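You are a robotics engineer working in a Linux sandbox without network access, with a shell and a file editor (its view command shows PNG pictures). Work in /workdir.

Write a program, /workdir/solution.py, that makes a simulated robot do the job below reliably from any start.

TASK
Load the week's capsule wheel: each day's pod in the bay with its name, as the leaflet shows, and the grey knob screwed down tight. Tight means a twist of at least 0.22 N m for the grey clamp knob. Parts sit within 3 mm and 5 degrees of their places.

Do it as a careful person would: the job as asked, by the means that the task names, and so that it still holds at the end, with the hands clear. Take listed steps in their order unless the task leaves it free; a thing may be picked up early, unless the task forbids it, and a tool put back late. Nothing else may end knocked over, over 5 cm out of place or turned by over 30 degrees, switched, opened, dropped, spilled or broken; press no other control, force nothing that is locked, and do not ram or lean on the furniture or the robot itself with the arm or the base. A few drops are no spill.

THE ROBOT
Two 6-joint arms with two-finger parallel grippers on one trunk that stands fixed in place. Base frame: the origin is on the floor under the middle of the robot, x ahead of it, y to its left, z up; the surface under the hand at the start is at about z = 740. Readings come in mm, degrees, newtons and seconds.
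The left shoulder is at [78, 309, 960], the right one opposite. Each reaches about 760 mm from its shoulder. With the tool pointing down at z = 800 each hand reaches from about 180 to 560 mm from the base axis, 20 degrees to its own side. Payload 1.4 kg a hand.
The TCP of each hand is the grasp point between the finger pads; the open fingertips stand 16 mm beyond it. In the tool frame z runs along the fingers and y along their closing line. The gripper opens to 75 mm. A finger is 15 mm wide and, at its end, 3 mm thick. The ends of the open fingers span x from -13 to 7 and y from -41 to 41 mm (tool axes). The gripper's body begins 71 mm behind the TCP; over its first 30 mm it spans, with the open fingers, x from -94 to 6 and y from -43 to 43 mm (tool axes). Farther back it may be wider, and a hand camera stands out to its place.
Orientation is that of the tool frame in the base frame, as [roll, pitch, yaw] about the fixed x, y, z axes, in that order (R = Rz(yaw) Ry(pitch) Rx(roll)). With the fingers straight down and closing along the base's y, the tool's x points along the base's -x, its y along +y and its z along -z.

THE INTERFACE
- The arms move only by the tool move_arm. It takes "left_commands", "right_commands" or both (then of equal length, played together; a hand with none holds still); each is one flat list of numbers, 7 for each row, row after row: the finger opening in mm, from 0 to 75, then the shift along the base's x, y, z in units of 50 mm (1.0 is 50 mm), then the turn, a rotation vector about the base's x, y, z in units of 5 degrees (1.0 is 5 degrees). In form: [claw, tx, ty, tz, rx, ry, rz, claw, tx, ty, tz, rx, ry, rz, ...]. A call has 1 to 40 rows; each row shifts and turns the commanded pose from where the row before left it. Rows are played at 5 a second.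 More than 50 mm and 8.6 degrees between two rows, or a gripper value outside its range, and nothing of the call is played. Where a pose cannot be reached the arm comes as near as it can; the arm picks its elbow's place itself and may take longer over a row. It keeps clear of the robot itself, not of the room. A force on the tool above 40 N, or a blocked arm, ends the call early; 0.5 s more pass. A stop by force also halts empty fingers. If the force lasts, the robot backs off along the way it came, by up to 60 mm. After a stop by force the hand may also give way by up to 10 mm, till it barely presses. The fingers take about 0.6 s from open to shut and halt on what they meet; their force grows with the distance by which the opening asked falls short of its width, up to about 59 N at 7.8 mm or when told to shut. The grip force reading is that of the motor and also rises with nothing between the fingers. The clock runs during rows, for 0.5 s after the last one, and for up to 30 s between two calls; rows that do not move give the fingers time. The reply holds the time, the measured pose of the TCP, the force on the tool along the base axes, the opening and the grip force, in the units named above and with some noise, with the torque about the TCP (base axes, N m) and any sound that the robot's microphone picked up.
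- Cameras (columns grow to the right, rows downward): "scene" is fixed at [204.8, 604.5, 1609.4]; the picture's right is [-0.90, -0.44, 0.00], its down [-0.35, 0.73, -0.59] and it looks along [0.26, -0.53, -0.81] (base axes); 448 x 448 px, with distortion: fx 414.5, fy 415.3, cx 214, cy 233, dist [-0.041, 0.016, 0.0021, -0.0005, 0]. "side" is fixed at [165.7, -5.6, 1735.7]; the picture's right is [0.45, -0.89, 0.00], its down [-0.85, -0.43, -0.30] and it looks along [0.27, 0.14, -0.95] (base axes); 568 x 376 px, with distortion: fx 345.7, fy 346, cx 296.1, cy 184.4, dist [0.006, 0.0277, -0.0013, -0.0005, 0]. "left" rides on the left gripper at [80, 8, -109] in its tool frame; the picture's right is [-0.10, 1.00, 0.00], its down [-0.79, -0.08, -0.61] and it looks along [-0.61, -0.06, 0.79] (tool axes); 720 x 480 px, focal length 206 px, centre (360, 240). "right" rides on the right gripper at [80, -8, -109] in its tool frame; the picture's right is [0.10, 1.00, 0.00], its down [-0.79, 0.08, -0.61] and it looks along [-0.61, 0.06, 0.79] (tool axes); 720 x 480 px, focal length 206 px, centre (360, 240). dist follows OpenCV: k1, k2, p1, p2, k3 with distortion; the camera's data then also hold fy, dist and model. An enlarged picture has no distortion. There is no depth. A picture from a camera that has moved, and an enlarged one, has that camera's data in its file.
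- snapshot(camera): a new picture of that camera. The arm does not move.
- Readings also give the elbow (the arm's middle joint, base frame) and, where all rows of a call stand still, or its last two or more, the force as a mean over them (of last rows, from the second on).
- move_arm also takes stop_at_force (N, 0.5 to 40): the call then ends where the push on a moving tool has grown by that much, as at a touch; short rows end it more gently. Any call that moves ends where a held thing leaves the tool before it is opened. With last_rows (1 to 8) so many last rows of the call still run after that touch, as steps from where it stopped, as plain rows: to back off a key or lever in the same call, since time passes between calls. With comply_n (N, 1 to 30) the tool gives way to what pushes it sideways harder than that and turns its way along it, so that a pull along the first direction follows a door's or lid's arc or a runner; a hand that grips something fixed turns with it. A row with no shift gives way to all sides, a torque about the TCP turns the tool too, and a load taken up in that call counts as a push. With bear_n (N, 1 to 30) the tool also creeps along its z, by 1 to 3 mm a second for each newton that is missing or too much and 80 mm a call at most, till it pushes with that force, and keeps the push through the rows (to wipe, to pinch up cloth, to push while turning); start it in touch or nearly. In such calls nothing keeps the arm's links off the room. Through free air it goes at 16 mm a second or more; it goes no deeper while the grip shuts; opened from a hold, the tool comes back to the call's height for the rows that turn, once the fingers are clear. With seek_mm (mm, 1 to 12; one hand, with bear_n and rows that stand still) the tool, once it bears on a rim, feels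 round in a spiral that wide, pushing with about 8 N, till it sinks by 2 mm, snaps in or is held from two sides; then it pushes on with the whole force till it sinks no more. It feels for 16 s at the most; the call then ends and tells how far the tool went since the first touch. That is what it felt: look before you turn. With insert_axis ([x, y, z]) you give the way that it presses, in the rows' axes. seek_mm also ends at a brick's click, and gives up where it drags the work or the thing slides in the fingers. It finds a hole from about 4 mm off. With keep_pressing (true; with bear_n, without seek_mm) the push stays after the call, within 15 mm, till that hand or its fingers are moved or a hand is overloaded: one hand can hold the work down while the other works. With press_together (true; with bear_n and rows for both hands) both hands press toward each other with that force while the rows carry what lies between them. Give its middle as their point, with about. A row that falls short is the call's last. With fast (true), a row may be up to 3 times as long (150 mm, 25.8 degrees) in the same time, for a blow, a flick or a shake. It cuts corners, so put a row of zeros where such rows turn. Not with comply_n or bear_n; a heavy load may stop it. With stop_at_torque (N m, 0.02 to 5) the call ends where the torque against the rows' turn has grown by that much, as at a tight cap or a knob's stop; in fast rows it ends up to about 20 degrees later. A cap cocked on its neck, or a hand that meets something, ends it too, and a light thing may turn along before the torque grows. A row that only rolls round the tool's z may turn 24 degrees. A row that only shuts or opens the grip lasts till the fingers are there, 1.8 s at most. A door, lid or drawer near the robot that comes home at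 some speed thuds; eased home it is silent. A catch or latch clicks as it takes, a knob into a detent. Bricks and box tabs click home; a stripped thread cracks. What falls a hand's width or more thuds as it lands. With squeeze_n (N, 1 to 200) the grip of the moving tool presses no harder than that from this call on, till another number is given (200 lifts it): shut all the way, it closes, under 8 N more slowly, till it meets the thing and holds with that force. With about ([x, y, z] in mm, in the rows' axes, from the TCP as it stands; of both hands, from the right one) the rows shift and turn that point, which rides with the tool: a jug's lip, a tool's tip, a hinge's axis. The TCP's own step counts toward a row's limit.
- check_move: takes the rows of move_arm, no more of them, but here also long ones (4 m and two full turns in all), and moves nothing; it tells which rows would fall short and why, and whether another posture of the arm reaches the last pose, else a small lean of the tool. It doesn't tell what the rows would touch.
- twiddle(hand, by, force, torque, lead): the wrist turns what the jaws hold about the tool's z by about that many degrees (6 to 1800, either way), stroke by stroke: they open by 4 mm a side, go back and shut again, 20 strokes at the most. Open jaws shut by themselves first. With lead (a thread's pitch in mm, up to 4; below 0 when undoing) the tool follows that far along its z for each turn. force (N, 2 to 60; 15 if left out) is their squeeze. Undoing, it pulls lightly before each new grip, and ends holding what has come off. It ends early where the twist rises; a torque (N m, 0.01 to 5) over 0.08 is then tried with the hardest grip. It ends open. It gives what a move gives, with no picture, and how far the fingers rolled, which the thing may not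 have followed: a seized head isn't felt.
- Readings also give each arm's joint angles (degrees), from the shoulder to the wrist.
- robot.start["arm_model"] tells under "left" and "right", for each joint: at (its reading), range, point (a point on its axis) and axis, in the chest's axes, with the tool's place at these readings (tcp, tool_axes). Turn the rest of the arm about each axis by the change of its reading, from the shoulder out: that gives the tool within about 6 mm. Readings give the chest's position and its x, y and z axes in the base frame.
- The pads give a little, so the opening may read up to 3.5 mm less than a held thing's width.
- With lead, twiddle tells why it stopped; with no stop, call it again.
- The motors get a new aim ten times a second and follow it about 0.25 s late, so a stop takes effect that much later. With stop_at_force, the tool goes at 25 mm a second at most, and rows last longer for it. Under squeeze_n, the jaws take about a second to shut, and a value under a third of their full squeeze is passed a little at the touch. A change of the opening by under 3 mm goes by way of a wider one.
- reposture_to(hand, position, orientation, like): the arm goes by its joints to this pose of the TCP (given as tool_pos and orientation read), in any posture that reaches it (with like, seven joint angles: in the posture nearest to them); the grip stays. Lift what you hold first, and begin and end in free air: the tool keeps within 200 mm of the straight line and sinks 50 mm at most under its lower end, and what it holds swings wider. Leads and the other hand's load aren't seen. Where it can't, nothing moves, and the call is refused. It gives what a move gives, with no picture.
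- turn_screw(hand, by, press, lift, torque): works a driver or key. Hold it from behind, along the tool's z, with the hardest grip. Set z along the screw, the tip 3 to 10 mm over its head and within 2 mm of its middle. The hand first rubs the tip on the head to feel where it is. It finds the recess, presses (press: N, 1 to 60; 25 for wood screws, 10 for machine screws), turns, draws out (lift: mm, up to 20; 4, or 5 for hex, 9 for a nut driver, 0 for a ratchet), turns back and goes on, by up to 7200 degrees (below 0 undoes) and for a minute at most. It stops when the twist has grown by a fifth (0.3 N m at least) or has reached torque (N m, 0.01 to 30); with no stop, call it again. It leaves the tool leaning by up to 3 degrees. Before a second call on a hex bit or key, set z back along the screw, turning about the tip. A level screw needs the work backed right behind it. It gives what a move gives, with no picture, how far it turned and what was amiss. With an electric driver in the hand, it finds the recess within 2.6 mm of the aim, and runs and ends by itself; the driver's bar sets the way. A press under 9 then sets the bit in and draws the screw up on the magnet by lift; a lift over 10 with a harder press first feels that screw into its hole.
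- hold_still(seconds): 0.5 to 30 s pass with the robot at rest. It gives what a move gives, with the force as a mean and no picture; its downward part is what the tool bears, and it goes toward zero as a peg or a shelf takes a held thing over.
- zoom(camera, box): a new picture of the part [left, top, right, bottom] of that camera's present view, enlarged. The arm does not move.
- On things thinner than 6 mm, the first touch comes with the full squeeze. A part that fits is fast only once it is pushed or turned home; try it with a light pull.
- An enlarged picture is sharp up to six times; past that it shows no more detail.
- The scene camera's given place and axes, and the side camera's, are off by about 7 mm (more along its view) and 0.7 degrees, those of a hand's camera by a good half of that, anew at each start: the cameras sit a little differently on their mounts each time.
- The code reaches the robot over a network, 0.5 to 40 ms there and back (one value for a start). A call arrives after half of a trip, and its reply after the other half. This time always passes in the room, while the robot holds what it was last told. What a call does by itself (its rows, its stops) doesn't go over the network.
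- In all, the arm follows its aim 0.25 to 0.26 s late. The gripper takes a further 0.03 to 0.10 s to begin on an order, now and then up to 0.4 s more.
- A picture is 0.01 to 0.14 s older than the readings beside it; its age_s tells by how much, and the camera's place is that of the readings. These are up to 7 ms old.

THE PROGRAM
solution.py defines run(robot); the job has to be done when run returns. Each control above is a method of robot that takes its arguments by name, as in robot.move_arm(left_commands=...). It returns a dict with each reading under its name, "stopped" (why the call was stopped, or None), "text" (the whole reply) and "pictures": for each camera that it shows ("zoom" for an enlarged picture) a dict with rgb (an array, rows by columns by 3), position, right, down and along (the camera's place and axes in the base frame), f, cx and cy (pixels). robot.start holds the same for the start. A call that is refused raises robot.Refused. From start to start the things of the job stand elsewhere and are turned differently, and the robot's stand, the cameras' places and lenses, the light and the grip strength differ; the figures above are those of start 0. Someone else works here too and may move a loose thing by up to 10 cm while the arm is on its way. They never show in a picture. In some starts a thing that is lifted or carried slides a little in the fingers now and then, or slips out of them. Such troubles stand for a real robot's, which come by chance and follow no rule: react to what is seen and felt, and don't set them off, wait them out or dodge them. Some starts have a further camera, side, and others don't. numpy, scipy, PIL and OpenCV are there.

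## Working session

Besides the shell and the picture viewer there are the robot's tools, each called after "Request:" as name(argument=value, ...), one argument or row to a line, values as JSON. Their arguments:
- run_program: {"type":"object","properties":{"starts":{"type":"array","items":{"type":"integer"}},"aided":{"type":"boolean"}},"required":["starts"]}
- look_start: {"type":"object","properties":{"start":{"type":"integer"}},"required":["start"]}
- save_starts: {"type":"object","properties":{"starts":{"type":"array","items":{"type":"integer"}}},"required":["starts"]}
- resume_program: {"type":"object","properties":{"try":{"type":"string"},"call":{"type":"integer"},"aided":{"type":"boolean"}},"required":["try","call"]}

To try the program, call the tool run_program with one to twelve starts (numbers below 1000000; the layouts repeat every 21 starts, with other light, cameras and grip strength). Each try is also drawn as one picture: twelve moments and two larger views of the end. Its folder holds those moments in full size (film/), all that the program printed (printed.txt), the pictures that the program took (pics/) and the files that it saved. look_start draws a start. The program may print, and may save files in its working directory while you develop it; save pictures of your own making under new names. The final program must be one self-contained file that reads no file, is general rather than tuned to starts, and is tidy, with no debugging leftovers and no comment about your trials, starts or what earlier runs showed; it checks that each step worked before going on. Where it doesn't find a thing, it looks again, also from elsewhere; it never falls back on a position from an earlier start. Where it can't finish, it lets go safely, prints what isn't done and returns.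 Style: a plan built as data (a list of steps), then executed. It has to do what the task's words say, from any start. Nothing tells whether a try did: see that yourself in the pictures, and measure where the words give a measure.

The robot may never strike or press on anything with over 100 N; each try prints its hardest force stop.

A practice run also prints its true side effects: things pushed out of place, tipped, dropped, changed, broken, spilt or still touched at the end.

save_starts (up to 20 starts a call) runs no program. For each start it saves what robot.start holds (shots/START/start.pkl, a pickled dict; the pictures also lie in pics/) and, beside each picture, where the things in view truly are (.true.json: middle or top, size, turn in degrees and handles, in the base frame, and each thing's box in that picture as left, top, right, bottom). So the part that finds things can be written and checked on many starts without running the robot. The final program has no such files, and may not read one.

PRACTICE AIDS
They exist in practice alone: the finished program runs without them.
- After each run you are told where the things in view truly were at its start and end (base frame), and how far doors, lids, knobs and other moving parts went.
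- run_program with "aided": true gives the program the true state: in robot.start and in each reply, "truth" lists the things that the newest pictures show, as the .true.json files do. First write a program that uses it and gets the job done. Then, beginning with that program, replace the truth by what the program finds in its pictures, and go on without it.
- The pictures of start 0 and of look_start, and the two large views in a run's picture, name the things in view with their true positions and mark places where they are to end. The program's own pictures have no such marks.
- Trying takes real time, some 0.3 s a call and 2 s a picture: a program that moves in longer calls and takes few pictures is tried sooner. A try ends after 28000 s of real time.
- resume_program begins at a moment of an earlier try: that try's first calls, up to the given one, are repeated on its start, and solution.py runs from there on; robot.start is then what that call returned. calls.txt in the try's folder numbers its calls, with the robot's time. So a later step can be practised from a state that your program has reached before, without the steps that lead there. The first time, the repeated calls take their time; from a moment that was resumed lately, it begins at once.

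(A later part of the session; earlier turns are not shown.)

View /workdir/v/a.png

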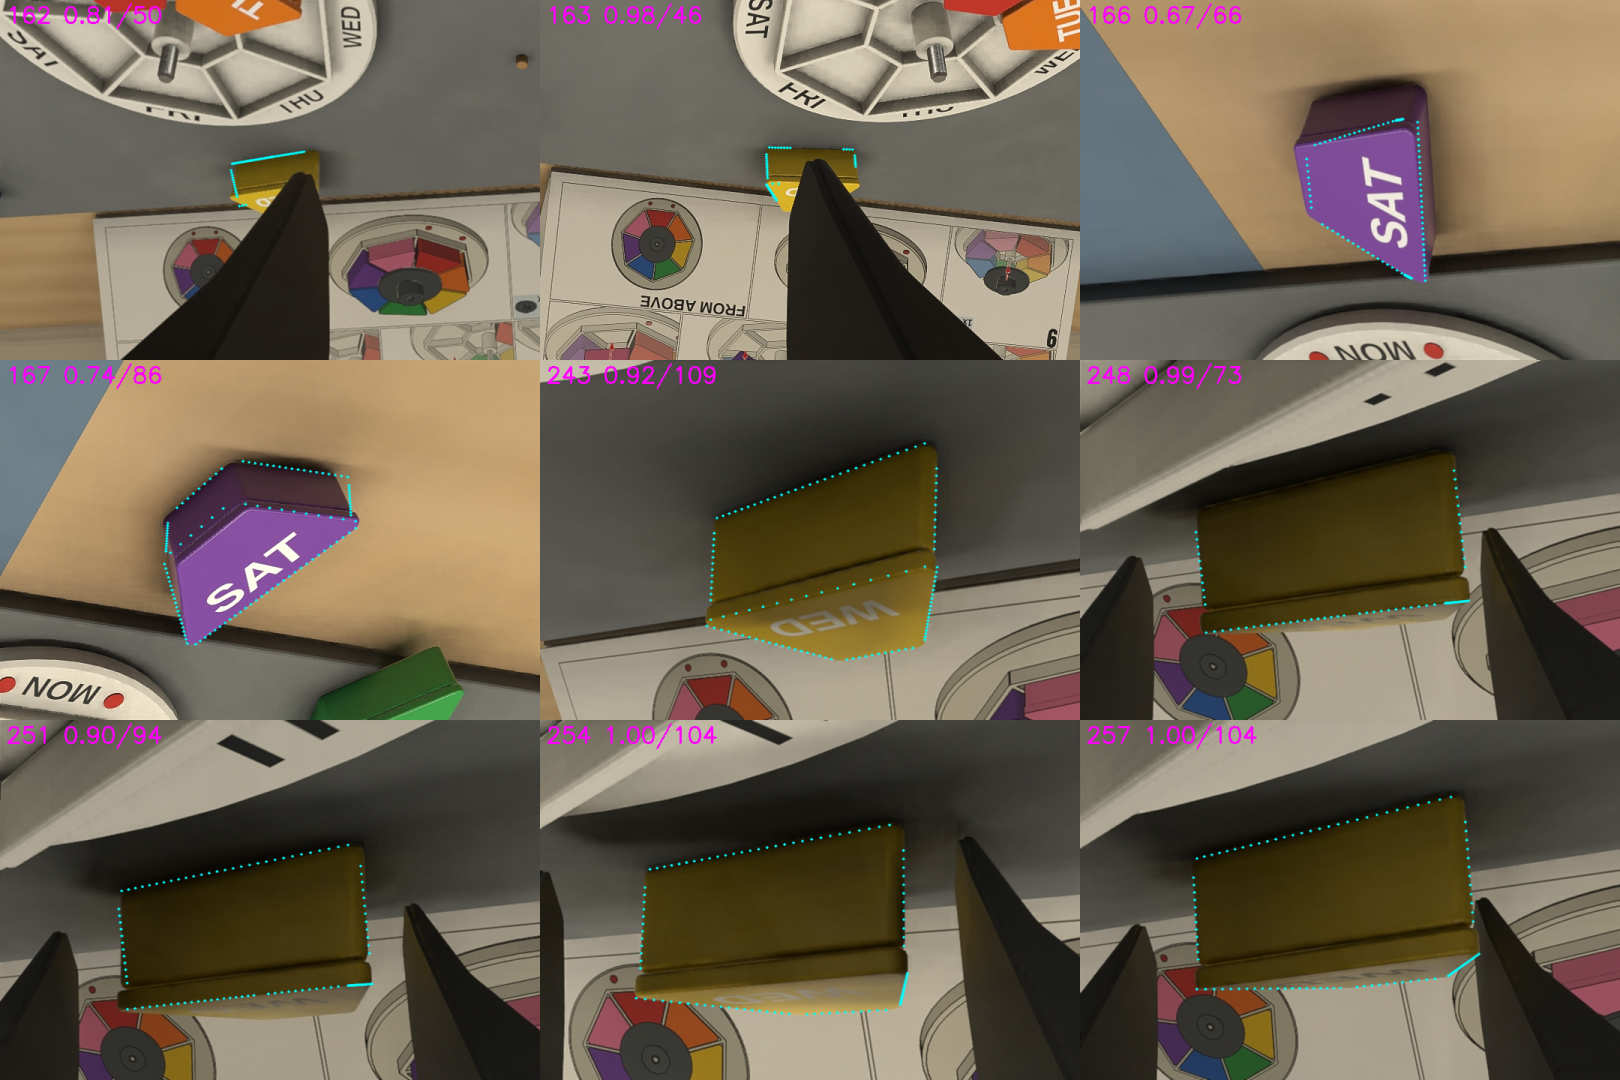

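```bash
cd /workdir; cat src/e_track.py src/c_solid.py src/b_kin.py; sed -n 1,30p src/a_head.py
```

```text
# ---------------------------------------------------------------- pictures and edge fitting

class View:
    """One picture as a pinhole view; its camera's stated pose is only roughly right."""

    def __init__(self, picture):
        rgb, self.focal = np.asarray(picture["rgb"], np.uint8), float(picture["f"])
        self.centre = np.array([picture["cx"], picture["cy"]]) - 0.5
        if picture.get("dist") is not None:
            lens = np.array([[self.focal, 0, self.centre[0]], [0, self.focal, self.centre[1]], [0, 0, 1]])
            rgb = cv2.undistort(rgb, lens, np.asarray(picture["dist"], float))
        self.rgb = rgb.astype(np.float32)
        self.size = np.array(rgb.shape[1::-1])
        axes = np.column_stack([picture["right"], picture["down"], picture["along"]])
        self.stated = pose(picture["position"], Rotation.from_matrix(axes).as_matrix())

    def pixels(self, points):
        return points[..., :2] / np.maximum(points[..., 2:], 1e-3) * self.focal + self.centre

    def rays(self, pixels):
        flat = (np.asarray(pixels, float) - self.centre) / self.focal
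        return unit(np.concatenate([flat, np.ones_like(flat[..., :1])], -1))

    def shows(self, points, border=3):
        pixels = self.pixels(points)
        return (points[..., 2] > 5) & ((pixels > border) & (pixels < self.size - 1 - border)).all(-1)

    def colours(self, pixels):
        spots = pixels.astype(np.float32).reshape(len(pixels), -1, 2)
        found = cv2.remap(self.rgb, spots, None, cv2.INTER_LINEAR, borderMode=cv2.BORDER_REPLICATE)
        return found.reshape(pixels.shape[:-1] + (3,))


def in_sight(view, points, blockers):
    """Which points the view shows past the blockers (solids with margins), all in the camera's frame."""
    keep = view.shows(points)
    for solid, margin in blockers:
        keep &= ~solid.hides(np.zeros(3), points, margin)
    return keep


class Edges:
    """Sample points on a thing's edges, each with its direction, the side that faces away
    from the face it bounds, and the kind of contrast to expect there."""

    def __init__(self, points, tangents, outwards, kinds):
        self.points = points
        self.tangents = np.broadcast_to(tangents, points.shape)
        self.outwards = np.broadcast_to(outwards, points.shape)
        self.kinds = np.broadcast_to(kinds, len(points))

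    def __getitem__(self, keep):
        return Edges(self.points[keep], self.tangents[keep], self.outwards[keep], self.kinds[keep])

    @staticmethod
    def join(parts):
        return Edges(*(np.concatenate([getattr(part, name) for part in parts])
                       for name in ("points", "tangents", "outwards", "kinds")))

    def seen(self, view, T, blockers):
        return self[in_sight(view, apply(T, self.points), blockers)]

    def project(self, view, T):
        """Pixels, outward normals in the picture, and pixels per mm."""
        points = apply(T, self.points)
        pixels = view.pixels(points)
        tangents = unit(view.pixels(apply(T, self.points + 0.2 * self.tangents)) - pixels)
        normals = tangents[:, ::-1] * [1, -1]
        outwards = view.pixels(apply(T, self.points + 0.2 * self.outwards)) - pixels
        normals *= np.where((normals * outwards).sum(-1) < 0, -1, 1)[:, None]
        return pixels, normals, view.focal / points[:, 2]


DARKER, LIGHTER, EITHER, OUTLINE = range(4)


def edge_strength(view, edges, T, reach, blur):
    """Each sample's evidence of an edge, at steps of pixels along its normal."""
    pixels, normals, scale = edges.project(view, T)
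    scale = np.median(scale)
    blur = max(1.0, blur * scale)
    pitch = max(0.5, blur / 2)
    count = int(np.ceil(max(reach * scale, 2.5) / pitch))
    steps = pitch * np.arange(-count - 5, count + 6)
    sideways = np.linspace(-1, 1, 5) * max(1.5, 0.8 * scale)
    spots = (pixels[:, None, None] + steps[:, None, None] * normals[:, None, None]
             + sideways[:, None] * (normals[:, ::-1] * [1, -1])[:, None, None])
    colours = view.colours(spots).mean(2)
    light = colours.mean(-1)
    slope = gaussian_filter1d(light, blur / pitch, axis=1, order=1) / (
        gaussian_filter1d(light, blur / pitch, axis=1) + 25)
    chroma = colours / (light[..., None] + 15)
    vivid = norm(gaussian_filter1d(chroma, blur / pitch, axis=1, order=1))
    strength = np.choose(edges.kinds[:, None], [-slope, slope, np.abs(slope), vivid + 0.3 * np.abs(slope)])
    return pixels, normals, steps[4:-4], strength[:, 4:-4] * 2.5 * blur / pitch


def match_edges(view, edges, T, reach, blur):
    """Where the picture shows each sample's edge, with a weight from 0 to 1."""
    pixels, normals, steps, strength = edge_strength(view, edges, T, reach, blur)
    inner = strength[:, 1:-1]
    peaks = np.where((inner >= strength[:, :-2]) & (inner > strength[:, 2:]), inner, 0)
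    weights = peaks / (peaks + 0.1) * (peaks > 0.025)
    best = (np.sqrt(np.maximum(peaks, 0)) * np.exp(-0.7 * (steps[1:-1] / steps[-1]) ** 2)).argmax(1)
    rows = np.arange(len(best))
    before, at, after = (strength[rows, best + i] for i in range(3))
    between = np.clip(0.5 * (before - after) / np.minimum(before - 2 * at + after, -1e-9), -1, 1)
    offsets = steps[best + 1] + between * (steps[1] - steps[0])
    return pixels + offsets[:, None] * normals, normals, weights[rows, best]


class Fit:
    """A thing's fitted pose in the camera's frame, the share of its edges that agree with it,
    and the covariance of the pose's error (a step in the thing's own axes)."""

    def __init__(self, T, share=0.0, count=0, covariance=None):
        self.pose, self.share, self.count, self.covariance = T, share, count, covariance


def fit_edges(view, guess, edges_of, blockers, spread, reaches):
    """Refine a pose until the thing's edges lie on the picture's. The spread (six numbers, in
    the thing's own axes) tells how far the guess may be off; each reach is one round's search."""
    T, prior = guess, np.diag(1 / np.square(np.asarray(spread, float)))
    for reach in reaches:
        edges = edges_of(inv(T)[:3, 3]).seen(view, T, blockers)
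        if len(edges.points) < 12:
            return Fit(guess)
        found, normals, weights = match_edges(view, edges, T, reach, reach / 8)
        for tolerance in (reach, reach / 2, reach / 3, reach / 4):
            points = apply(T, edges.points)
            scale = view.focal / points[:, 2]
            misses = ((found - view.pixels(points)) * normals).sum(-1)
            pull = np.c_[normals, -(normals * points[:, :2]).sum(-1) / points[:, 2]] * scale[:, None]
            pull = pull @ T[:3, :3]
            jacobian = np.c_[pull, np.radians(np.cross(edges.points, pull))]
            trust = weights / (1 + (misses / np.maximum(tolerance * scale, 0.8)) ** 2) ** 2
            noise = np.maximum(1.5, 0.3 * reach * scale)
            information = jacobian.T @ (jacobian * (trust / noise ** 2)[:, None]) + prior
            drift = gap(np.eye(4), inv(guess) @ T)
            step = np.linalg.solve(information, jacobian.T @ (trust * misses / noise ** 2) - prior @ drift)
            T = T @ motion(step)
    agree = (weights > 0) & (np.abs(misses) < np.maximum(0.5 * scale, 1.2))
    return Fit(T, agree.mean(), agree.sum(), np.linalg.inv(information))


def best_shift(view, T, edges, shifts, blur):
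    """The pose, among T moved by the shifts (own axes), whose edges best meet the picture's."""
    _, normals, scale = edges.project(view, T)
    sigma = max(1.0, blur * np.median(scale))
    slopes = np.gradient(np.log(cv2.GaussianBlur(view.rgb, (0, 0), sigma) + 25), axis=(1, 0))
    pixels = view.pixels(apply(T, edges.points + shifts[:, None])).astype(np.float32)
    slope = 2.5 * sigma * sum(cv2.remap(slopes[i], pixels, None, cv2.INTER_LINEAR) * normals[:, i:i + 1] for i in (0, 1))
    light = slope.mean(-1)
    strength = np.choose(edges.kinds, [-light, light, np.abs(light), np.abs(slope).max(-1)])
    return T @ pose(shifts[(strength / (np.abs(strength) + 0.15)).sum(1).argmax()])


def grid(reach, spacing):
    steps = np.arange(-reach, reach + 1e-6, spacing)
    return np.array([(x, y, 0) for x in steps for y in steps])


# ---------------------------------------------------------------- convex solids

class Solid:
    """A convex body, given by its corners and the planes of its faces."""

    def __init__(self, corners, planes=None):
        self.corners = np.asarray(corners, float)
        if planes is None:
            planes = np.unique(ConvexHull(self.corners).equations.round(5), axis=0)
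        self.planes = planes

    def moved(self, T):
        return Solid(apply(T, self.corners), self.planes @ inv(T))

    def distance(self, points):
        """How far points lie outside the body (a lower bound); below zero inside it."""
        return (points @ self.planes[:, :3].T + self.planes[:, 3]).max(-1)

    def hides(self, eye, points, margin=0.0):
        """Whether the body, grown by the margin, lies between the eye and each point."""
        height = self.planes[:, :3] @ eye + self.planes[:, 3] - margin
        rate = (points - eye) @ self.planes[:, :3].T
        crossing = -height / np.where(np.abs(rate) < 1e-9, 1e-9, rate)
        enter = np.where(rate < 0, crossing, 0).max(-1)
        return enter < np.minimum(np.where(rate >= 0, crossing, 1).min(-1), 1)


def ring(radius, z, count, phase=0.0):
    angle = np.radians(phase + 360 * np.arange(count) / count)
    return np.c_[radius * np.cos(angle), radius * np.sin(angle), np.full(count, float(z))]


def cylinder(radius, low, high, count=16):
    return Solid(np.r_[ring(radius, low, count), ring(radius, high, count)])


def box(low, high):
    return Solid(list(itertools.product(*zip(low, high))))


def along(start, end, spacing, inset=0.0):
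    """Evenly spaced points on a segment, kept the inset away from its ends."""
    length = norm(end - start)
    steps = np.linspace(inset, length - inset, max(2, int((length - 2 * inset) / spacing) + 1))
    return start + steps[:, None] * (end - start) / length


# ---------------------------------------------------------------- the arm's kinematics

class Linkage:
    """Joints: heading, shoulder, elbow, wrist pitch, wrist swing and roll."""

    def __init__(self, model, chest):
        point, at = np.array(model["point"]), np.array(model["at"])
        axis, tool_axes = np.array(model["axis"]), np.array(model["tool_axes"])
        self.base = np.r_[point[0, :2], point[1, 2]] + chest
        self.offset = norm(point[1, :2] - point[0, :2])
        self.upper, self.fore = norm(point[3] - point[1]), norm(point[4] - point[3])
        bend = np.arccos((point[3] - point[1]) @ (point[4] - point[3]) / self.upper / self.fore)
        self.crank = at[3] - np.degrees(bend)
        wrist = point[5] + axis[5] * ((point[6] - point[5]) @ axis[5])
        self.neck = norm(wrist - point[4])
        self.tool = tool_axes @ (np.array(model["tcp"]) - wrist)
        limits = np.array(model["range"])[[0, 1, 3, 4, 5, 6]]
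        limits[0] = -110, 110
        limits[2, 0] = self.crank + 10
        limits[4] -= limits[4].mean()
        self.limits = limits

    def frames(self, q):
        """The shoulder, elbow, wrist pitch and wrist centre points, and the tool's pose."""
        q = np.asarray(q, float)
        heading = turn(2, q[..., 0])
        pitch = q[..., 1] + q[..., 2] + q[..., 3]
        points = [self.base + self.offset * heading[..., 0]]
        for length, angle in ((self.upper, q[..., 1]), (self.fore, q[..., 1] + q[..., 2] - self.crank),
                              (self.neck, pitch)):
            points.append(points[-1] + length * (heading @ turn(1, angle))[..., 2])
        rotation = heading @ turn(1, pitch) @ turn(0, q[..., 4]) @ turn(2, q[..., 5])
        return points, pose(points[-1] + rotation @ self.tool, rotation)

    def forward(self, q):
        return self.frames(q)[1]

    def levers(self, q):
        """The lever of the hand's weight about each joint, in units of 100 mm."""
        heights = apply(self.forward(q + np.r_[np.zeros((1, 6)), np.eye(6)]), [(-40, 0, -110)])[:, 0, 2]
        return np.degrees(heights[0] - heights[1:]) / 100

    def inverse(self, T, zero=0.0):
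        """Joint angles for tool poses, and how many degrees they keep from their limits."""
        wrist = T[..., :3, 3] - T[..., :3, :3] @ self.tool - self.base
        heading = np.degrees(np.arctan2(wrist[..., 1], wrist[..., 0]))
        M = turn(2, -heading) @ T[..., :3, :3]
        pitch = np.arctan2(M[..., 0, 2], M[..., 2, 2]) % (2 * np.pi)
        swing = -np.arcsin(np.clip(M[..., 1, 2], -1, 1))
        roll = np.arctan2(M[..., 1, 0], M[..., 1, 1])
        out = norm(wrist[..., :2]) - self.offset - self.neck * np.sin(pitch)
        up = wrist[..., 2] - self.neck * np.cos(pitch)
        span = np.hypot(out, up)
        cosine = (span ** 2 - self.upper ** 2 - self.fore ** 2) / (2 * self.upper * self.fore)
        bend = np.arccos(np.clip(cosine, -1, 1))
        shoulder = np.arctan2(out, up) - np.arctan2(self.fore * np.sin(bend),
                                                    self.upper + self.fore * np.cos(bend))
        elbow = bend + np.radians(self.crank)
        q = np.degrees(np.stack([np.radians(heading), shoulder, elbow, pitch - shoulder - elbow,
                                 swing, roll], -1)) - zero
        room = np.minimum(q - self.limits[:, 0], self.limits[:, 1] - q).min(-1)
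        return q, room - np.maximum(span - self.upper - self.fore, 0)


import collections
import contextlib
import functools
import itertools

import cv2
import numpy as np
from scipy.ndimage import gaussian_filter1d, map_coordinates
from scipy.optimize import least_squares
from scipy.spatial import ConvexHull
from scipy.spatial.transform import Rotation


# ---------------------------------------------------------------- poses (4 x 4, mm, degrees)

def turn(axis, degrees):
    """Rotation matrices about a coordinate axis (0, 1 or 2), for one angle or an array."""
    angle = np.radians(np.asarray(degrees, float))
    i, j = (axis + 1) % 3, (axis + 2) % 3
    out = np.zeros(angle.shape + (3, 3))
    out[..., axis, axis] = 1
    out[..., i, i] = out[..., j, j] = np.cos(angle)
    out[..., j, i] = np.sin(angle)
    out[..., i, j] = -np.sin(angle)
    return out


def pose(position=(0, 0, 0), rotation=np.eye(3)):
    position = np.asarray(position, float)
    out = np.zeros(np.broadcast_shapes(position.shape[:-1], rotation.shape[:-2]) + (4, 4))
```

```bash
cd /workdir; for s in 3 9 19; do echo == $s; grep -E "SETBACK|STOP|SOUND|next_tr|check_bays|> fit_in|> seat|> mount|> tight|> inspect|cpu" runs/024_start$s/log.txt | grep -v "> pick" | cut -c1-130 | awk '{k=$0; sub(/^\[[^]]*\]/,"",k); if(k!=p)print; p=k}' | grep -v "next_tr" | head -70; done
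```

```text
== 3
[20 39s] > seat Mon
[44 61s] > fit_in [-52.   0.  28.] h180.0 t0.0 8.00
[60 78s]    check_bays left  -> [Mon] 
[60 78s] > seat Tue
[110 137s] > fit_in [-32.4  40.7  28. ] h128.6 t0.0 8.00
[126 157s]    check_bays left  -> [Mon,Tue] 
[126 157s] > seat Wed
[175 208s] > fit_in [11.6 50.7 28. ] h77.1 t0.0 8.00
[191 225s]    check_bays left  -> [Mon,Tue,Wed] 
[191 225s] > seat Thu
[211 246s] > fit_in [46.9 22.6 28. ] h25.7 t0.0 8.00
[227 266s] > seat Fri
[250 291s] > fit_in [ 46.9 -22.6  28. ] h-25.7 t0.0 8.00
[266 311s]    check_bays right  -> [Mon,Tue,Thu,Fri] 
[266 311s] > seat Sat
[309 365s] > fit_in [ 11.6 -50.7  28. ] h-77.1 t0.0 8.00
[336 393s]    check_bays right  -> [Mon,Tue,Wed,Sat] 
[336 393s] > seat Sun
[378 449s] > fit_in [-32.4 -40.7  28. ] h-128.6 t0.0 8.00
[391 463s]    check_bays left  -> [Mon,Tue,Wed,Thu,Sun] 
[391 463s] > inspect
[393 465s]    check_bays left  -> [Mon,Tue,Wed,Thu,Sat,Sun] 
[396 474s]    check_bays right  -> [Mon,Tue,Wed,Fri,Sun] 
[396 474s] > mount
[412 493s] > fit_in [ 0.  0. 49.] h-30.0 t0.0 7.00
[428 513s] > tighten
[639 870s] cpu 46
== 9
[20 39s] > seat Mon
[47 66s] > fit_in [-52.   0.  28.] h180.0 t0.0 8.00
[66 85s]    check_bays left  -> [Mon] 
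[66 85s] > seat Tue
[90 110s] > fit_in [-32.4  40.7  28. ] h128.6 t0.0 8.00
[106 126s]    check_bays left  -> [Mon,Tue] 
[106 126s] > seat Wed
[123 141s] SETBACK in pick the Wednesday pod is not where it was
[124 143s] > seat Wed
[176 194s] > fit_in [11.6 50.7 28. ] h77.1 t0.0 8.00
[192 211s]    check_bays left  -> [Mon,Tue,Wed] 
[192 211s] > seat Thu
[238 269s] > fit_in [46.9 22.6 28. ] h25.7 t0.0 8.00
[281 314s]    check_bays left  -> [Mon,Tue,Wed,Thu] 
[281 314s] > seat Fri
[329 376s] > fit_in [ 46.4 -22.3  29. ] h-25.7 t3.0 8.00
[348 402s]    check_bays left  -> [Tue,Wed,Thu,Fri] 
[348 402s] > seat Sat
[368 425s] > fit_in [ 11.6 -50.7  28. ] h-77.1 t0.0 8.00
[392 448s]    check_bays left  -> [Mon,Tue,Wed,Sat] 
[392 448s] > seat Sun
[433 496s] > fit_in [-32.4 -40.7  28. ] h-128.6 t0.0 8.00
[449 514s]    check_bays left  -> [Mon,Wed,Thu,Sun] 
[449 514s] > inspect
[451 516s]    check_bays left  -> [Mon,Tue,Wed,Thu,Sat,Sun] 
[454 525s]    check_bays right  -> [Mon,Fri,Sun] 
[454 525s] > mount
[473 548s] > fit_in [ 0.  0. 49.] h0.0 t0.0 7.00
[489 568s] > tighten
[658 847s] cpu 51
== 19
[20 38s] > seat Mon
[38 53s] SETBACK in pick the Monday pod is not where it was
[39 55s] > seat Mon
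[96 116s] > fit_in [-52.   0.  28.] h180.0 t0.0 8.00
[112 132s]    check_bays left  -> [Mon] 
[112 132s] > seat Tue
[135 154s] > fit_in [-32.4  40.7  28. ] h128.6 t0.0 8.00
[148 167s]    check_bays left  -> [Mon,Tue] 
[148 167s] > seat Wed
[228 247s] > fit_in [11.6 50.7 28. ] h77.1 t0.0 8.00
[244 264s]    check_bays left  -> [Mon,Tue,Wed] 
[244 264s] > seat Thu
[266 285s] > fit_in [46.9 22.6 28. ] h25.7 t0.0 8.00
[282 305s]    check_bays left  -> [Mon,Tue,Wed,Thu] 
[282 305s] > seat Fri
[303 326s] > fit_in [ 46.4 -22.3  29. ] h-25.7 t3.0 8.00
[319 345s]    check_bays left  -> [Mon,Tue,Wed,Thu,Fri] 
[319 345s] > seat Sat
[414 522s] > fit_in [ 11.6 -50.7  28. ] h-77.1 t0.0 8.00
[469 582s]    check_bays left  -> [Mon,Tue,Wed,Sat] 
[469 582s] > seat Sun
[512 634s] > fit_in [-32.4 -40.7  28. ] h-128.6 t0.0 8.00
[525 646s]    check_bays left  -> [Mon,Tue,Wed,Thu,Sun] 
[525 646s] > inspect
[527 648s]    check_bays left  -> [Mon,Tue,Wed,Thu,Sat,Sun] 
[530 657s]    check_bays right  -> [Mon,Tue,Fri,Sun] 
[530 657s] > mount
[546 675s] > fit_in [ 0.  0. 49.] h0.0 t0.0 7.00
[547 679s] SETBACK in fit_in the wheel is not where it was
[554 697s] > mount
[570 719s] > fit_in [ 0.  0. 49.] h90.0 t0.0 7.00
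[586 740s] > tighten
[663 908s] STOPPED stopped in row 19 (left hand): the torque grew by the amount asked; the commanded pose is now the measured one
[799 1056s] cpu 114
```

```bash
cd /workdir; for s in 3 9 19; do echo == $s; awk '/> tighten/{f=1} f' runs/024_start$s/log.txt | grep -E "stroke|knob_h|best" | grep -v "h4[0-9].[0-9] M" | cut -c1-110 | tail -n 32; done
```

```text
== 3
[601 826s]    stroke -10>-15 h16.2 M [-2. 24.  5.] F [-2.7  0.6  7.8] w28.7 
[602 827s]    stroke -15>-20 h16.2 M [-18. -18.   9.] F [-6.3  2.5  6.8] w28.7 
[603 828s]    stroke -20>-25 h16.2 M [0. 4. 6.] F [-8.2  2.6  7.8] w28.7 
[604 829s]    stroke -25>-30 h16.2 M [13. 22.  1.] F [-5.6  1.8  7.3] w28.7 
[605 830s]    stroke -30>-35 h16.2 M [-16. -42.   8.] F [-7.5  3.6  6.7] w28.7 
[606 831s]    stroke -35>-40 h16.2 M [15. 18.  5.] F [-5.9  1.3  8.2] w28.7 
[607 832s]    stroke -40>-45 h16.2 M [-10. -34.   3.] F [-5.3  2.5  7.1] w28.7 
[608 833s]    stroke -45>-50 h16.2 M [  1. -28.   6.] F [-4.3  1.6  7.7] w28.7 
[609 834s]    stroke -50>-55 h16.2 M [-22. -45.  12.] F [-16.4   6.7   6.7] w28.7 
[610 835s]    stroke -55>-60 h16.2 M [ 8. -6.  3.] F [-5.6  2.4  7.2] w28.7 
[611 836s]    stroke -60>-65 h16.2 M [ -1. -36.   9.] F [-7.3  2.1  7.2] w28.7 
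[612 836s]    stroke -65>-70 h16.2 M [ -3. -37.  11.] F [-9.9  3.2  6.8] w28.7 
[613 838s]    stroke -70>-75 h16.2 M [-8. -9.  8.] F [-5.1  3.1  8.3] w28.7 
[614 838s]    stroke -75>-80 h16.2 M [ 4. 13.  5.] F [-3.4  1.3  6.2] w28.7 
[615 839s]    stroke -80>-85 h16.2 M [-11.  -6.  10.] F [ 3.9 -0.3  9.4] w28.7 
[616 840s]    stroke -85>-90 h16.2 M [42. 80.  3.] F [ 8.  -1.6  7.6] w28.7 
[616 840s]    careful_stroke left [-5.9  0.5 25.1] h179.9 t149.9 35.00 -> 0.00 
[621 848s]    knob_height left -> 41.91 
[623 850s]    stroke 35>30 h15.9 M [-8. -9.  2.] F [-0.3 -1.3  7.2] w30.4 
[624 851s]    stroke 30>25 h15.9 M [-4. 11. 17.] F [ 7.2 -5.6  6.4] w30.4 
[625 852s]    stroke 25>20 h15.9 M [ -9. -14.   4.] F [-1.7  0.2  7.9] w30.4 
[626 853s]    stroke 20>15 h15.9 M [-12. -21.   9.] F [-2.7  0.3  8.2] w30.4 
[627 854s]    stroke 15>10 h15.9 M [-26. -24.  11.] F [-3.6  0.8  8.5] w30.4 
[628 855s]    stroke 10>5 h15.9 M [-12.  -6.  15.] F [ 0.  -1.3  7.8] w30.4 
[629 856s]    stroke 5>0 h15.9 M [-7. -8. 17.] F [-3.5  0.3  8.5] w30.3 
[630 857s]    stroke 0>-5 h15.9 M [ -7. -11.  27.] F [-2.7  0.5  9. ] w30.3 
[631 858s]    stroke -5>-10 h15.9 M [-16. -23.  19.] F [-10.3   4.2   7.5] w29.7 
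[632 859s]    stroke -10>-15 h15.9 M [ 1.  4. 18.] F [-1.8 -0.4  8. ] w29.1 
[633 860s]    stroke -15>-20 h15.9 M [ 5.  3. 39.] F [-1.5 -0.2  8.5] w28.7 
[634 861s]    stroke -20>-25 h15.9 M [ 0. -5. 44.] F [-3.7  1.2  7.3] w28.7 
[635 862s]    stroke -25>-30 h15.9 M [15. -8. 52.] F [-6.7  2.2  8.2] w28.6 
[635 862s]    careful_stroke left [-6.7  0.7 23.7] h179.7 t149.8 35.00 -> 0.44 
== 9
[618 800s]    stroke -62>-68 h16.3 M [-13. -46.   5.] F [-6.5  1.6  8.5] w30.9 
[619 800s]    stroke -68>-72 h16.3 M [-11. -42.   6.] F [1.  0.5 9.5] w30.9 
[620 801s]    stroke -72>-78 h16.3 M [ 9. 91.  8.] F [ 1.   0.7 10.2] w30.9 
[621 802s]    stroke -78>-82 h16.3 M [-20. -24.   5.] F [ 5.5 -0.1 11.6] w30.9 
[622 803s]    stroke -82>-88 h16.3 M [14. 82.  3.] F [-0.3  0.5  9.7] w30.9 
[622 803s]    careful_stroke left [-5.1 -0.3 22.6] h179.9 t170.1 62.50 -> 0.00 
[627 811s]    knob_height left -> 41.98 
[631 818s]    stroke 62>58 h16.0 M [18. 20.  9.] F [ 1.8 -0.5 12.4] w30.2 
[632 819s]    stroke 58>52 h16.0 M [34. 48.  5.] F [ 0.7  0.4 10.6] w30.2 
[633 820s]    stroke 52>48 h16.0 M [  0. -22.   7.] F [-0.2  0.7  7.6] w30.2 
[634 820s]    stroke 48>42 h16.0 M [-10. -12.  12.] F [-0.5  1.   9.9] w30.2 
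[635 821s]    stroke 42>38 h16.0 M [ 18. -19.  10.] F [-4.   1.7  9.3] w30.2 
[636 822s]    stroke 38>32 h16.0 M [15. 34.  8.] F [ 3.2 -0.9  9.9] w30.2 
[637 823s]    stroke 32>28 h16.0 M [ 1. 15.  5.] F [-0.5  1.   9. ] w30.1 
[638 824s]    stroke 28>22 h16.0 M [14. 14.  7.] F [-1.3 -0.7  8.8] w30.1 
[639 825s]    stroke 22>18 h16.0 M [ 16. -43.  14.] F [-16.4   1.8   7.4] w30.1 
[640 826s]    stroke 18>12 h16.0 M [ -3. -17.   7.] F [-3.3  0.8  9.8] w30.1 
[641 827s]    stroke 12>8 h16.0 M [21. 19.  8.] F [1.1 0.2 9. ] w30.1 
[642 828s]    stroke 8>2 h16.0 M [  2. -27.   6.] F [-4.7  1.9  9.1] w30.1 
[643 829s]    stroke 2>-2 h16.0 M [-20.  29.  11.] F [-1.   1.2  8.7] w30.1 
[644 830s]    stroke -2>-8 h16.0 M [-10. -33.  11.] F [-12.5   2.3   8.1] w30.1 
[645 831s]    stroke -8>-12 h16.0 M [-17. -16.   6.] F [-1.1  1.2  9.7] w30.1 
[646 832s]    stroke -12>-18 h16.0 M [-20. -17.  11.] F [1.6 0.5 8.6] w30.1 
[647 832s]    stroke -18>-22 h16.0 M [-2. 13. 15.] F [ 4.9 -0.8  8.1] w30.1 
[648 833s]    stroke -22>-28 h16.0 M [ 8. 57. 15.] F [11.1 -1.9  9.7] w30.1 
[649 834s]    stroke -28>-32 h16.0 M [  2. -60.  22.] F [-15.2   3.8   7.6] w30.1 
[650 835s]    stroke -32>-38 h16.0 M [ 11. -77.  19.] F [-15.8   3.8   8.4] w30.1 
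[651 836s]    stroke -38>-42 h16.0 M [-14.  74.  26.] F [ 3.2  0.2 10.5] w30.1 
[652 837s]    stroke -42>-48 h16.0 M [-9. 61. 24.] F [ 8.7 -0.8  9.8] w29.9 
[653 838s]    stroke -48>-52 h16.0 M [ -3. -47.  55.] F [ 0.1 -0.5  9.7] w29.9 
[654 839s]    stroke -52>-58 h16.0 M [  3. -29.  58.] F [-6.5  0.6  7.5] w29.9 
[654 839s]    careful_stroke left [-5.8 -0.3 22.4] h179.6 t169.9 62.50 -> 0.55 
== 19
[761 1011s]    stroke -45>-50 h16.3 M [ -3. -14.  10.] F [ 0.8 -0.1  7.3] w29.1 
[762 1012s]    stroke -50>-55 h16.3 M [-11.  -1.  10.] F [0.1 0.  8.6] w29.1 
[763 1013s]    stroke -55>-60 h16.3 M [-11.  -1.   6.] F [-0.5  0.4  7.5] w29.1 
[764 1014s]    stroke -60>-65 h16.3 M [-11.  -7.   7.] F [-1.9  1.5  6.8] w29.1 
[765 1014s]    stroke -65>-70 h16.3 M [ 6. 46. 12.] F [ 3.5 -1.2  9.4] w29.0 
[766 1015s]    stroke -70>-75 h16.3 M [-12.   6.   5.] F [-2.2  0.7  7.5] w29.0 
[767 1016s]    stroke -75>-80 h16.3 M [-14.   4.   6.] F [-7.1  3.9  6.6] w29.0 
[768 1017s]    stroke -80>-85 h16.3 M [ 4. 35. 15.] F [ 7.7 -3.7  8.5] w29.0 
[769 1018s]    stroke -85>-90 h16.3 M [-11.  13.   6.] F [-1.4  0.2  7.6] w29.0 
[770 1019s]    stroke -90>-95 h16.3 M [-4.  8.  7.] F [ 0.4 -0.8  9.1] w29.0 
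[771 1020s]    stroke -95>-100 h16.3 M [30. 75.  9.] F [ 3.1 -2.1  8.6] w29.1 
[771 1020s]    careful_stroke left [-5.   0.  25.4] h-179.7 t175.0 50.00 -> 0.00 
[776 1029s]    knob_height left -> 41.74 
[778 1032s]    stroke 50>45 h15.7 M [19. 12.  8.] F [-5.2  2.5  8.6] w29.9 
[779 1033s]    stroke 45>40 h15.7 M [ 6. -5.  4.] F [-5.5  2.5  8.5] w29.9 
[780 1034s]    stroke 40>35 h15.7 M [26. 15.  6.] F [-3.9  1.9  8.8] w29.9 
[781 1035s]    stroke 35>30 h15.7 M [50. 24.  7.] F [-11.4   4.7   7.9] w29.9 
[782 1036s]    stroke 30>25 h15.7 M [  6. -10.   6.] F [-4.   2.6  8.3] w29.9 
[783 1037s]    stroke 25>20 h15.7 M [40. 22. 12.] F [-10.8   4.2   8.4] w29.9 
[784 1038s]    stroke 20>15 h15.7 M [29. 14.  4.] F [-3.6  1.7  7.6] w29.9 
[785 1039s]    stroke 15>10 h15.7 M [36. 31.  5.] F [-1.9  1.6  8.7] w29.9 
[786 1040s]    stroke 10>5 h15.7 M [12.  3.  6.] F [-4.2  1.7  8.4] w29.9 
[787 1040s]    stroke 5>0 h15.7 M [14.  4.  7.] F [-2.2  1.1  9.2] w29.9 
[788 1042s]    stroke 0>-5 h15.7 M [39. 28.  6.] F [ 3.3 -2.3  8.4] w29.9 
[789 1042s]    stroke -5>-10 h15.7 M [ 9.  2. 21.] F [-4.3  0.9  6.7] w29.9 
[790 1044s]    stroke -10>-15 h15.7 M [ 6. 24. 18.] F [ 9.9 -3.3  9.3] w29.9 
[791 1044s]    stroke -15>-20 h15.7 M [ -8. -15.  15.] F [-11.7   5.6   7.6] w29.5 
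[792 1045s]    stroke -20>-25 h15.7 M [ -3. -10.  11.] F [-5.8  3.5  8.8] w29.1 
[793 1046s]    stroke -25>-30 h15.7 M [ 9. -2. 30.] F [-5.2  1.3  7.7] w29.0 
[794 1047s]    stroke -30>-35 h15.7 M [ 7. -4. 44.] F [-0.1 -0.6  7.7] w28.4 
[795 1048s]    stroke -35>-40 h15.7 M [ 11. -11.  64.] F [-5.3  0.8  7.7] w28.4 
[795 1048s]    careful_stroke left [-2.5 -0.2 27.5] h-179.4 t174.9 50.00 -> 0.44 
```

```bash
cd /workdir; sed -n '/^\[10[6-9]/,/^\[14[0-9]/p' runs/024_start9/log.txt | grep -vE "trim|learn" | cut -c1-170; echo; sed -n '/^\[2[0-9] /,/^\[6[0-9] /p' runs/024_start19/log.txt | grep -vE "trim|learn"| grep -E "Mon|SET" | cut -c1-170; echo;  sed -n '/^\[54[0-9] /,/^\[56[0-9] /p' runs/024_start19/log.txt | grep -vE "trim"| cut -c1-170
```

```text
[106 126s]    check_bays left  -> [Mon,Tue] 
[106 126s] > seat Wed
[106 126s] saved
[106 126s] > survey Wed
[107 130s]    travel left [-223.   196.6  288. ] h179.3 t153.0 -> None 
[108 134s]    travel right [-232.6 -192.8  288. ] h178.2 t153.0 -> None 
[113 134s]    measure right Wed [  59.8 -352.9   10. ] -> [  65.7 -350.2    0.8] h-66.3 t0.9 fit1.00/117
[114 134s]    measure right Thu [165.9 -14.   10. ] -> [169.6 -10.3   9.4] h-99.7 t0.3 fit0.97/84
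[115 134s]    measure right Fri [  -1.9 -162.3   10. ] -> [ -10.3 -159.7   11.9] h-68.3 t0.8 fit0.98/109
[116 134s]    measure left Sat [-147.9  162.4   10. ] -> [-109.2  156.1  -44.9] h-90.2 t38.7 fit0.70/81
[117 134s]    measure right Sat [-148.4  151.5   10. ] -> [-145.4  163.7    1.8] h-103.8 t0.6 fit0.98/117
[118 134s]    measure right Sun [ -45.7 -290.6   10. ] -> [ -53.2 -290.4   14.8] h85.1 t0.6 fit0.98/110
[119 134s]    measure left cla [ 41.6 281.1   0. ] -> [ 42.  281.7  -1.9] h0.0 t0.4 fit0.87/146
[119 134s]    search [left,right] [Wed,Thu,Fri,Sat,Sun,cla] -> [] 
[119 134s]    next_transfer True -> <right Wed w40 slant25 room42 [-165.  -90.    2.] h0.0 t0.0> 
[119 134s] > pick <right Wed w40 slant25 room42 [-165.  -90.    2.] h0.0 t0.0>
[120 138s]    travel left [-252.3  247.2  268. ] h179.3 t160.0 -> None 
[121 141s]    travel right [  55.7 -352.3   57.1] h-155.9 t154.6 -> None 
[123 141s]    measure right Wed -> None fit0.18/20
[123 141s] SETBACK in pick the Wednesday pod is not where it was
[123 141s] > recover
[124 143s] > seat Wed
[124 143s] saved
[124 143s] > survey Wed
[125 145s]    travel left [-223.   196.6  288. ] h179.3 t153.0 -> None 
[126 148s]    travel right [-232.6 -192.8  288. ] h178.2 t153.0 -> None 
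[131 148s]    measure right Wed [ 101.9 -407.6   10. ] -> [ 105.2 -405.5   -0.3] h-66.5 t0.8 fit1.00/117
[132 148s]    measure right Thu [166.  -13.6  10. ] -> [189.5  -3.7  -6.1] h2.3 t43.0 fit0.99/74
[133 148s]    measure left Thu [164.4 -17.7  10. ] -> [193.4 -31.9  -9.8] h-115.7 t11.9 fit0.67/47
[134 148s]    measure right Fri [  -2.5 -161.6   10. ] -> [ -10.2 -159.7   11.8] h-68.3 t0.9 fit0.98/109
[135 148s]    measure left Sat [-148.5  162.6   10. ] -> [-109.2  156.4  -44.7] h-90.4 t38.5 fit0.71/82
[136 148s]    measure right Sat [-148.7  151.3   10. ] -> [-145.3  163.7    1.8] h-103.8 t0.6 fit0.98/117
[137 148s]    measure right Sun [ -45.9 -290.4   10. ] -> [ -53.1 -290.4   14.7] h85.0 t0.6 fit0.98/110
[138 148s]    measure left cla [ 43.5 281.1   0. ] -> [ 42.2 281.7  -1.8] h-0.0 t0.4 fit0.85/143
[138 148s]    search [left,right] [Wed,Thu,Fri,Sat,Sun,cla] -> [Thu] 
[138 148s]    next_transfer True -> <right Wed w40 slant30 room50 [-165.  -90.    2.] h0.0 t0.0> 
[138 148s] > pick <right Wed w40 slant30 room50 [-165.  -90.    2.] h0.0 t0.0>
[139 152s]    travel left [-252.3  247.2  268. ] h179.3 t160.0 -> None 

[20 38s] > seat Mon
[20 38s] > survey Mon
[27 45s]    measure right Mon [  98.4 -340.8   10. ] -> [ 105.7 -344.6    0.6] h97.3 t0.3 fit0.98/125
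[34 45s]    search [left,right] [Mon,Tue,Wed,Thu,Fri,Sat,Sun,cla] -> [] 
[34 45s]    next_transfer True -> <right Mon w57 slant25 room65 [-165.  -90.    2.] h120.0 t0.0> 
[34 45s] > pick <right Mon w57 slant25 room65 [-165.  -90.    2.] h120.0 t0.0>
[38 53s]    measure right Mon -> None fit0.32/37
[38 53s] SETBACK in pick the Monday pod is not where it was
[39 55s] > seat Mon
[39 55s] > survey Mon
[48 61s]    measure right Mon [  94.3 -336.4   10. ] -> [ 106.9 -345.3   -0.1] h97.3 t0.3 fit1.00/127
[55 61s]    search [left,right] [Mon,Tue,Wed,Thu,Fri,Sat,Sun,cla] -> [] 
[55 61s]    next_transfer True -> <right Mon w40 slant25 room24 FINAL> 
[55 61s] > pick <right Mon w40 slant25 room24 FINAL>
[58 71s]    measure right Mon -> [ 106.2 -347.2    2.2] h97.1 t0.7 [ 17.2 -10.2 -11.7  -0.2  -0.4  -0.2] fit0.99/112
[58 71s]    next_transfer True -> <right Mon w57 slant20 room63 [-165.  -90.    2.] h120.0 t0.0> 
[58 71s] > pick <right Mon w57 slant20 room63 [-165.  -90.    2.] h120.0 t0.0>
[60 75s]    measure right Mon -> [ 105.6 -347.9    2.9] h96.9 t0.2 [-0.5 -0.8  0.7  0.4  0.7 -0.2] fit1.00/117

[540 670s]    measure left cla -> [170.3 126.   -0.9] h-0.0 t3.5 [ 2.5 -1.2 -2.3 -2.1 -0.6 -0.1] fit0.70/110
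[542 673s]    approach miss [-0.4  0.4  0.3  0.2  0.1  0. ]
[543 673s]    measure left cla -> [168.8 128.3  -0.7] h-0.1 t0.4 [-1.5  2.3  0.2  1.1  3.7 -0. ] fit0.87/118
[546 675s]    measure left cla -> [168.8 129.   36.8] h-0.1 t0.6 [ 1.2 -0.1  0.6 -0.6 -0.2  0. ] fit0.90/111
[546 675s]    next_transfer True -> <left cla w30 slant34 room66 FINAL> 
[546 675s] > fit_in [ 0.  0. 49.] h0.0 t0.0 7.00
[546 675s] saved
[547 679s]    travel left [ -6.8  -1.6 108.6] h-164.2 t146.3 -> None 
[547 679s] SETBACK in fit_in the wheel is not where it was
[547 679s] > recover
[548 680s]    next_transfer False -> <left cla w30 slant34 room52 [-165.  -90.  -12.] h0.0 t0.0> 
[548 680s] > stand [-165.  -90.  -12.] h0.0 t0.0
[549 690s]    travel left [-171.8  -91.6   40.6] h-164.2 t146.3 -> None 
[550 690s]    measure left cla -> [-166.5  -89.    17.6] h-0.2 t0.2 [-0.4 -0.2  0.1  0.1 -0.1 -0. ] fit0.94/117
[551 693s] > release 9.00
[554 697s] > mount
[554 697s] saved
[554 697s] > survey cla
[555 700s]    travel left [-187.   202.7  288. ] h179.9 t153.0 -> None 
[556 704s]    travel right [-187.1 -189.8  289.1] h179.7 t152.5 -> None 
[557 704s]    learn left fit0.96/179 [ 0.7  1.3  0.4 -0.   0.1  0.2]
[558 704s]    learn right fit0.97/188 [-1.  -0.  -0.5 -0.   0.1  0.1]
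[561 704s]    measure right cla [-170.   -90.2    0. ] -> [-165.   -86.9  -13.3] h-0.0 t0.4 fit0.99/166
```

```bash
cd /workdir; sed -n '/^\[238 /,/^\[281 /p' runs/024_start9/log.txt | grep -vE "trim" | cut -c1-150; echo; sed -n '/^\[414 /,/^\[469 /p' runs/024_start19/log.txt | grep -vE "trim"| cut -c1-150
```

```text
[238 269s]    measure left Thu -> [-163.9  272.2   43. ] h-152.9 t1.9 [-0.6 -2.5  1.4 -2.6  0.4  1.3] fit1.00/77
[238 269s]    next_transfer True -> <left Thu w40 slant22 room16 FINAL> 
[238 269s] > fit_in [46.9 22.6 28. ] h25.7 t0.0 8.00
[238 269s] saved
[239 276s]    travel left [44.5 27.9 78.8] h114.6 t157.6 -> None 
[240 276s]    learn left fit0.93/203 [-0.1 -2.1 -0.3 -0.3 -0.  -0.3]
[241 276s]    measure left Thu -> [48.4 27.2 66.9] h26.1 t0.5 [ 0.   0.2  0.2  0.1 -0.   0.3] fit1.00/77
[243 280s]    approach miss [-0.   1.   0.3  0.2  0.2 -0.1]
[244 280s]    learn left fit0.89/182 [ 0.8  2.3  0.2 -0.  -0.1  0.3]
[246 284s]    approach miss [-1.   0.1 -2.5  0.2  0.3  0.2]
[247 284s]    learn left fit0.89/152 [-0.2  0.   0.2 -0.1  0.1  0. ]
[249 285s]    learn left fit0.88/146 [ 0.4 -0.1 -0.3 -0.   0.1  0.1]
[251 287s]    learn left fit0.91/209 [ 0.2 -0.   0.7 -0.  -0.  -0. ]
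[252 287s]    measure left Thu -> [46.2 22.3 65.1] h25.8 t0.1 [ 0. -0. -0. -0. -0. -0.] fit1.00/77
[254 290s]    approach miss [ 0.7  0.1  0.7  0.1 -0.  -0. ]
[255 290s]    learn left fit0.91/153 [ 0.3  0.4 -0.  -0.1 -0.1 -0. ]
[257 292s]    learn left fit0.90/149 [-0.3 -0.5 -0.6 -0.   0.1 -0. ]
[259 294s]    learn left fit0.91/204 [ 0.9  0.5  0.7  0.  -0.1  0.1]
[260 294s]    measure left Thu -> [48.2 22.4 61.7] h25.7 t0.2 [-0.  -0.1 -0.  -0.   0.  -0.1] fit0.99/76
[262 298s]    approach miss [ 0.9 -1.8  3.9  0.1 -0.2 -0.4]
[263 298s]    learn left fit0.87/152 [-0.4 -2.  -0.1 -0.1  0.  -0.2]
[265 302s]    approach miss [ 0.7  1.2 -0.2  0.3  0.3  0. ]
[266 302s]    learn left fit0.89/175 [ 0.1  1.7 -0.4  0.1 -0.   0.2]
[268 303s]    learn left fit0.89/147 [-0.2  0.2 -0.4  0.   0.1  0. ]
[270 305s]    learn left fit0.92/210 [ 0.  -0.6 -0.1  0.  -0.   0. ]
[271 305s]    measure left Thu -> [48.  21.3 63. ] h25.9 t0.1 [ 0.  0. -0.  0. -0.  0.] fit0.99/76
[273 308s]    approach miss [ 0.5 -0.3 -3.4  0.   0.3 -0.1]
[274 308s]    learn left fit0.90/152 [ 0.4 -0.2  0.6 -0.  -0.1  0. ]
[276 310s]    learn left fit0.89/148 [-0.1  0.4 -0.4  0.   0.  -0. ]
[278 311s]    learn left fit0.88/152 [ 0.1  0.2 -0.2 -0.1  0.  -0. ]
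[278 311s] > release 4.00
[281 314s]    learn left fit0.88/243 [ 0.2  0.3  0.3  0.  -0.  -0.1]

[414 522s]    measure left Sat -> [-169.6  -86.2   41. ] h-122.7 t2.9 [-1.6 -1.1  1.6 -0.2  3.3 -2. ] fit0.97/68
[414 522s]    next_transfer True -> <left Sat w40 slant13 room27 FINAL> 
[414 522s] > fit_in [ 11.6 -50.7  28. ] h-77.1 t0.0 8.00
[414 522s] saved
[415 525s]    travel left [  4.8 -52.4  79.7] h-166.4 t167.3 -> None 
[416 525s]    learn left fit0.97/186 [ 1.2  1.4 -0.2  0.1 -0.   0.2]
[417 525s]    measure left Sat -> [ 10.5 -51.5  65.4] h-77.4 t0.3 [ 0.2 -0.  -0.3 -0.1 -0.1 -0. ] fit0.99/69
[419 528s]    approach miss [-1.2  1.7 -1.1  0.1  0.1  0.1]
[420 528s]    learn left fit0.96/151 [-0.1  0.1 -0.2 -0.1  0.2 -0. ]
[422 532s]    approach miss [-0.8  1.5 -0.5  0.2  0.   0. ]
[423 532s]    learn left fit0.96/161 [ 0.2 -0.5 -0.2 -0.   0.  -0.1]
[425 534s]    learn left fit0.98/158 [-0.3  0.  -0.2 -0.1  0.1 -0. ]
[427 536s]    learn left fit0.96/184 [ 0.4  0.2  0.3 -0.1 -0.   0.1]
[428 536s]    measure left Sat -> [ 12.3 -50.1  64.8] h-77.1 t0.1 [ 0.1  0.  -0.1  0.1  0.   0. ] fit0.97/68
[430 540s]    approach miss [-0.4  1.8  0.7  0.2  0.1  0.3]
[431 540s]    learn left fit0.97/165 [-0.1 -0.5 -0.2 -0.   0.1  0. ]
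[433 544s]    approach miss [-1.9  1.4 -0.6  0.2  0.3  0. ]
[434 544s]    learn left fit0.94/149 [ 0.1  0.5 -0.   0.1  0.   0.1]
[436 548s]    approach miss [-0.2  2.2  1.   0.3  0.1  0.1]
[437 548s]    learn left fit0.96/162 [ 0.2 -0.  -0.2 -0.   0.1  0.1]
[439 550s]    learn left fit0.97/154 [-0.  -0.1 -0.7 -0.1  0.1 -0. ]
[441 551s]    learn left fit0.97/183 [ 0.3 -0.3  0.7 -0.1 -0.  -0. ]
[442 551s]    measure left Sat -> [ 12.9 -49.7  62.2] h-77.1 t0.1 [-0.  0.  0. -0. -0.  0.] fit0.99/69
[444 555s]    approach miss [-1.8  2.6 -1.1  0.2  0.2  0.2]
[445 555s]    learn left fit0.96/153 [ 0.1 -0.1  0.1 -0.   0.  -0. ]
[447 559s]    approach miss [-1.9  2.   0.3  0.2  0.3 -0.1]
[448 559s]    learn left fit0.97/162 [-0.   0.1 -0.3  0.   0.1 -0. ]
[450 561s]    learn left fit0.97/152 [ 0.3  0.  -0.2 -0.1  0.   0. ]
[452 562s]    learn left fit0.96/182 [-0.  -0.1  0.5  0.   0.   0. ]
[453 562s]    measure left Sat -> [ 14.2 -50.4  61.7] h-77.4 t0.3 [ 0.  0. -0. -0. -0. -0.] fit0.97/68
[455 566s]    approach miss [-1.   2.5  0.8  0.4  0.3  0.1]
[456 566s]    learn left fit0.93/152 [-0.1 -0.1 -0.4  0.   0.1  0. ]
[458 570s]    approach miss [-2.   2.6  1.   0.2  0.   0.1]
[459 570s]    learn left fit0.91/150 [ 0.4  0.2 -0.2 -0.   0.1 -0. ]
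[461 574s]    approach miss [-1.1  1.6  2.4  0.2 -0.2  0. ]
[462 574s]    learn left fit0.97/163 [ 0.2 -0.2 -0.2  0.1  0.  -0. ]
[464 576s]    learn left fit0.97/142 [-0.2  0.  -0.3 -0.   0.1 -0. ]
[466 577s]    learn left fit0.98/143 [-0.  -0.4 -0.6 -0.   0.1 -0.1]
[466 577s] > release 4.00
[469 582s]    learn left fit0.96/170 [-0.3 -0.9  0.8  0.1 -0.2 -0.2]
```

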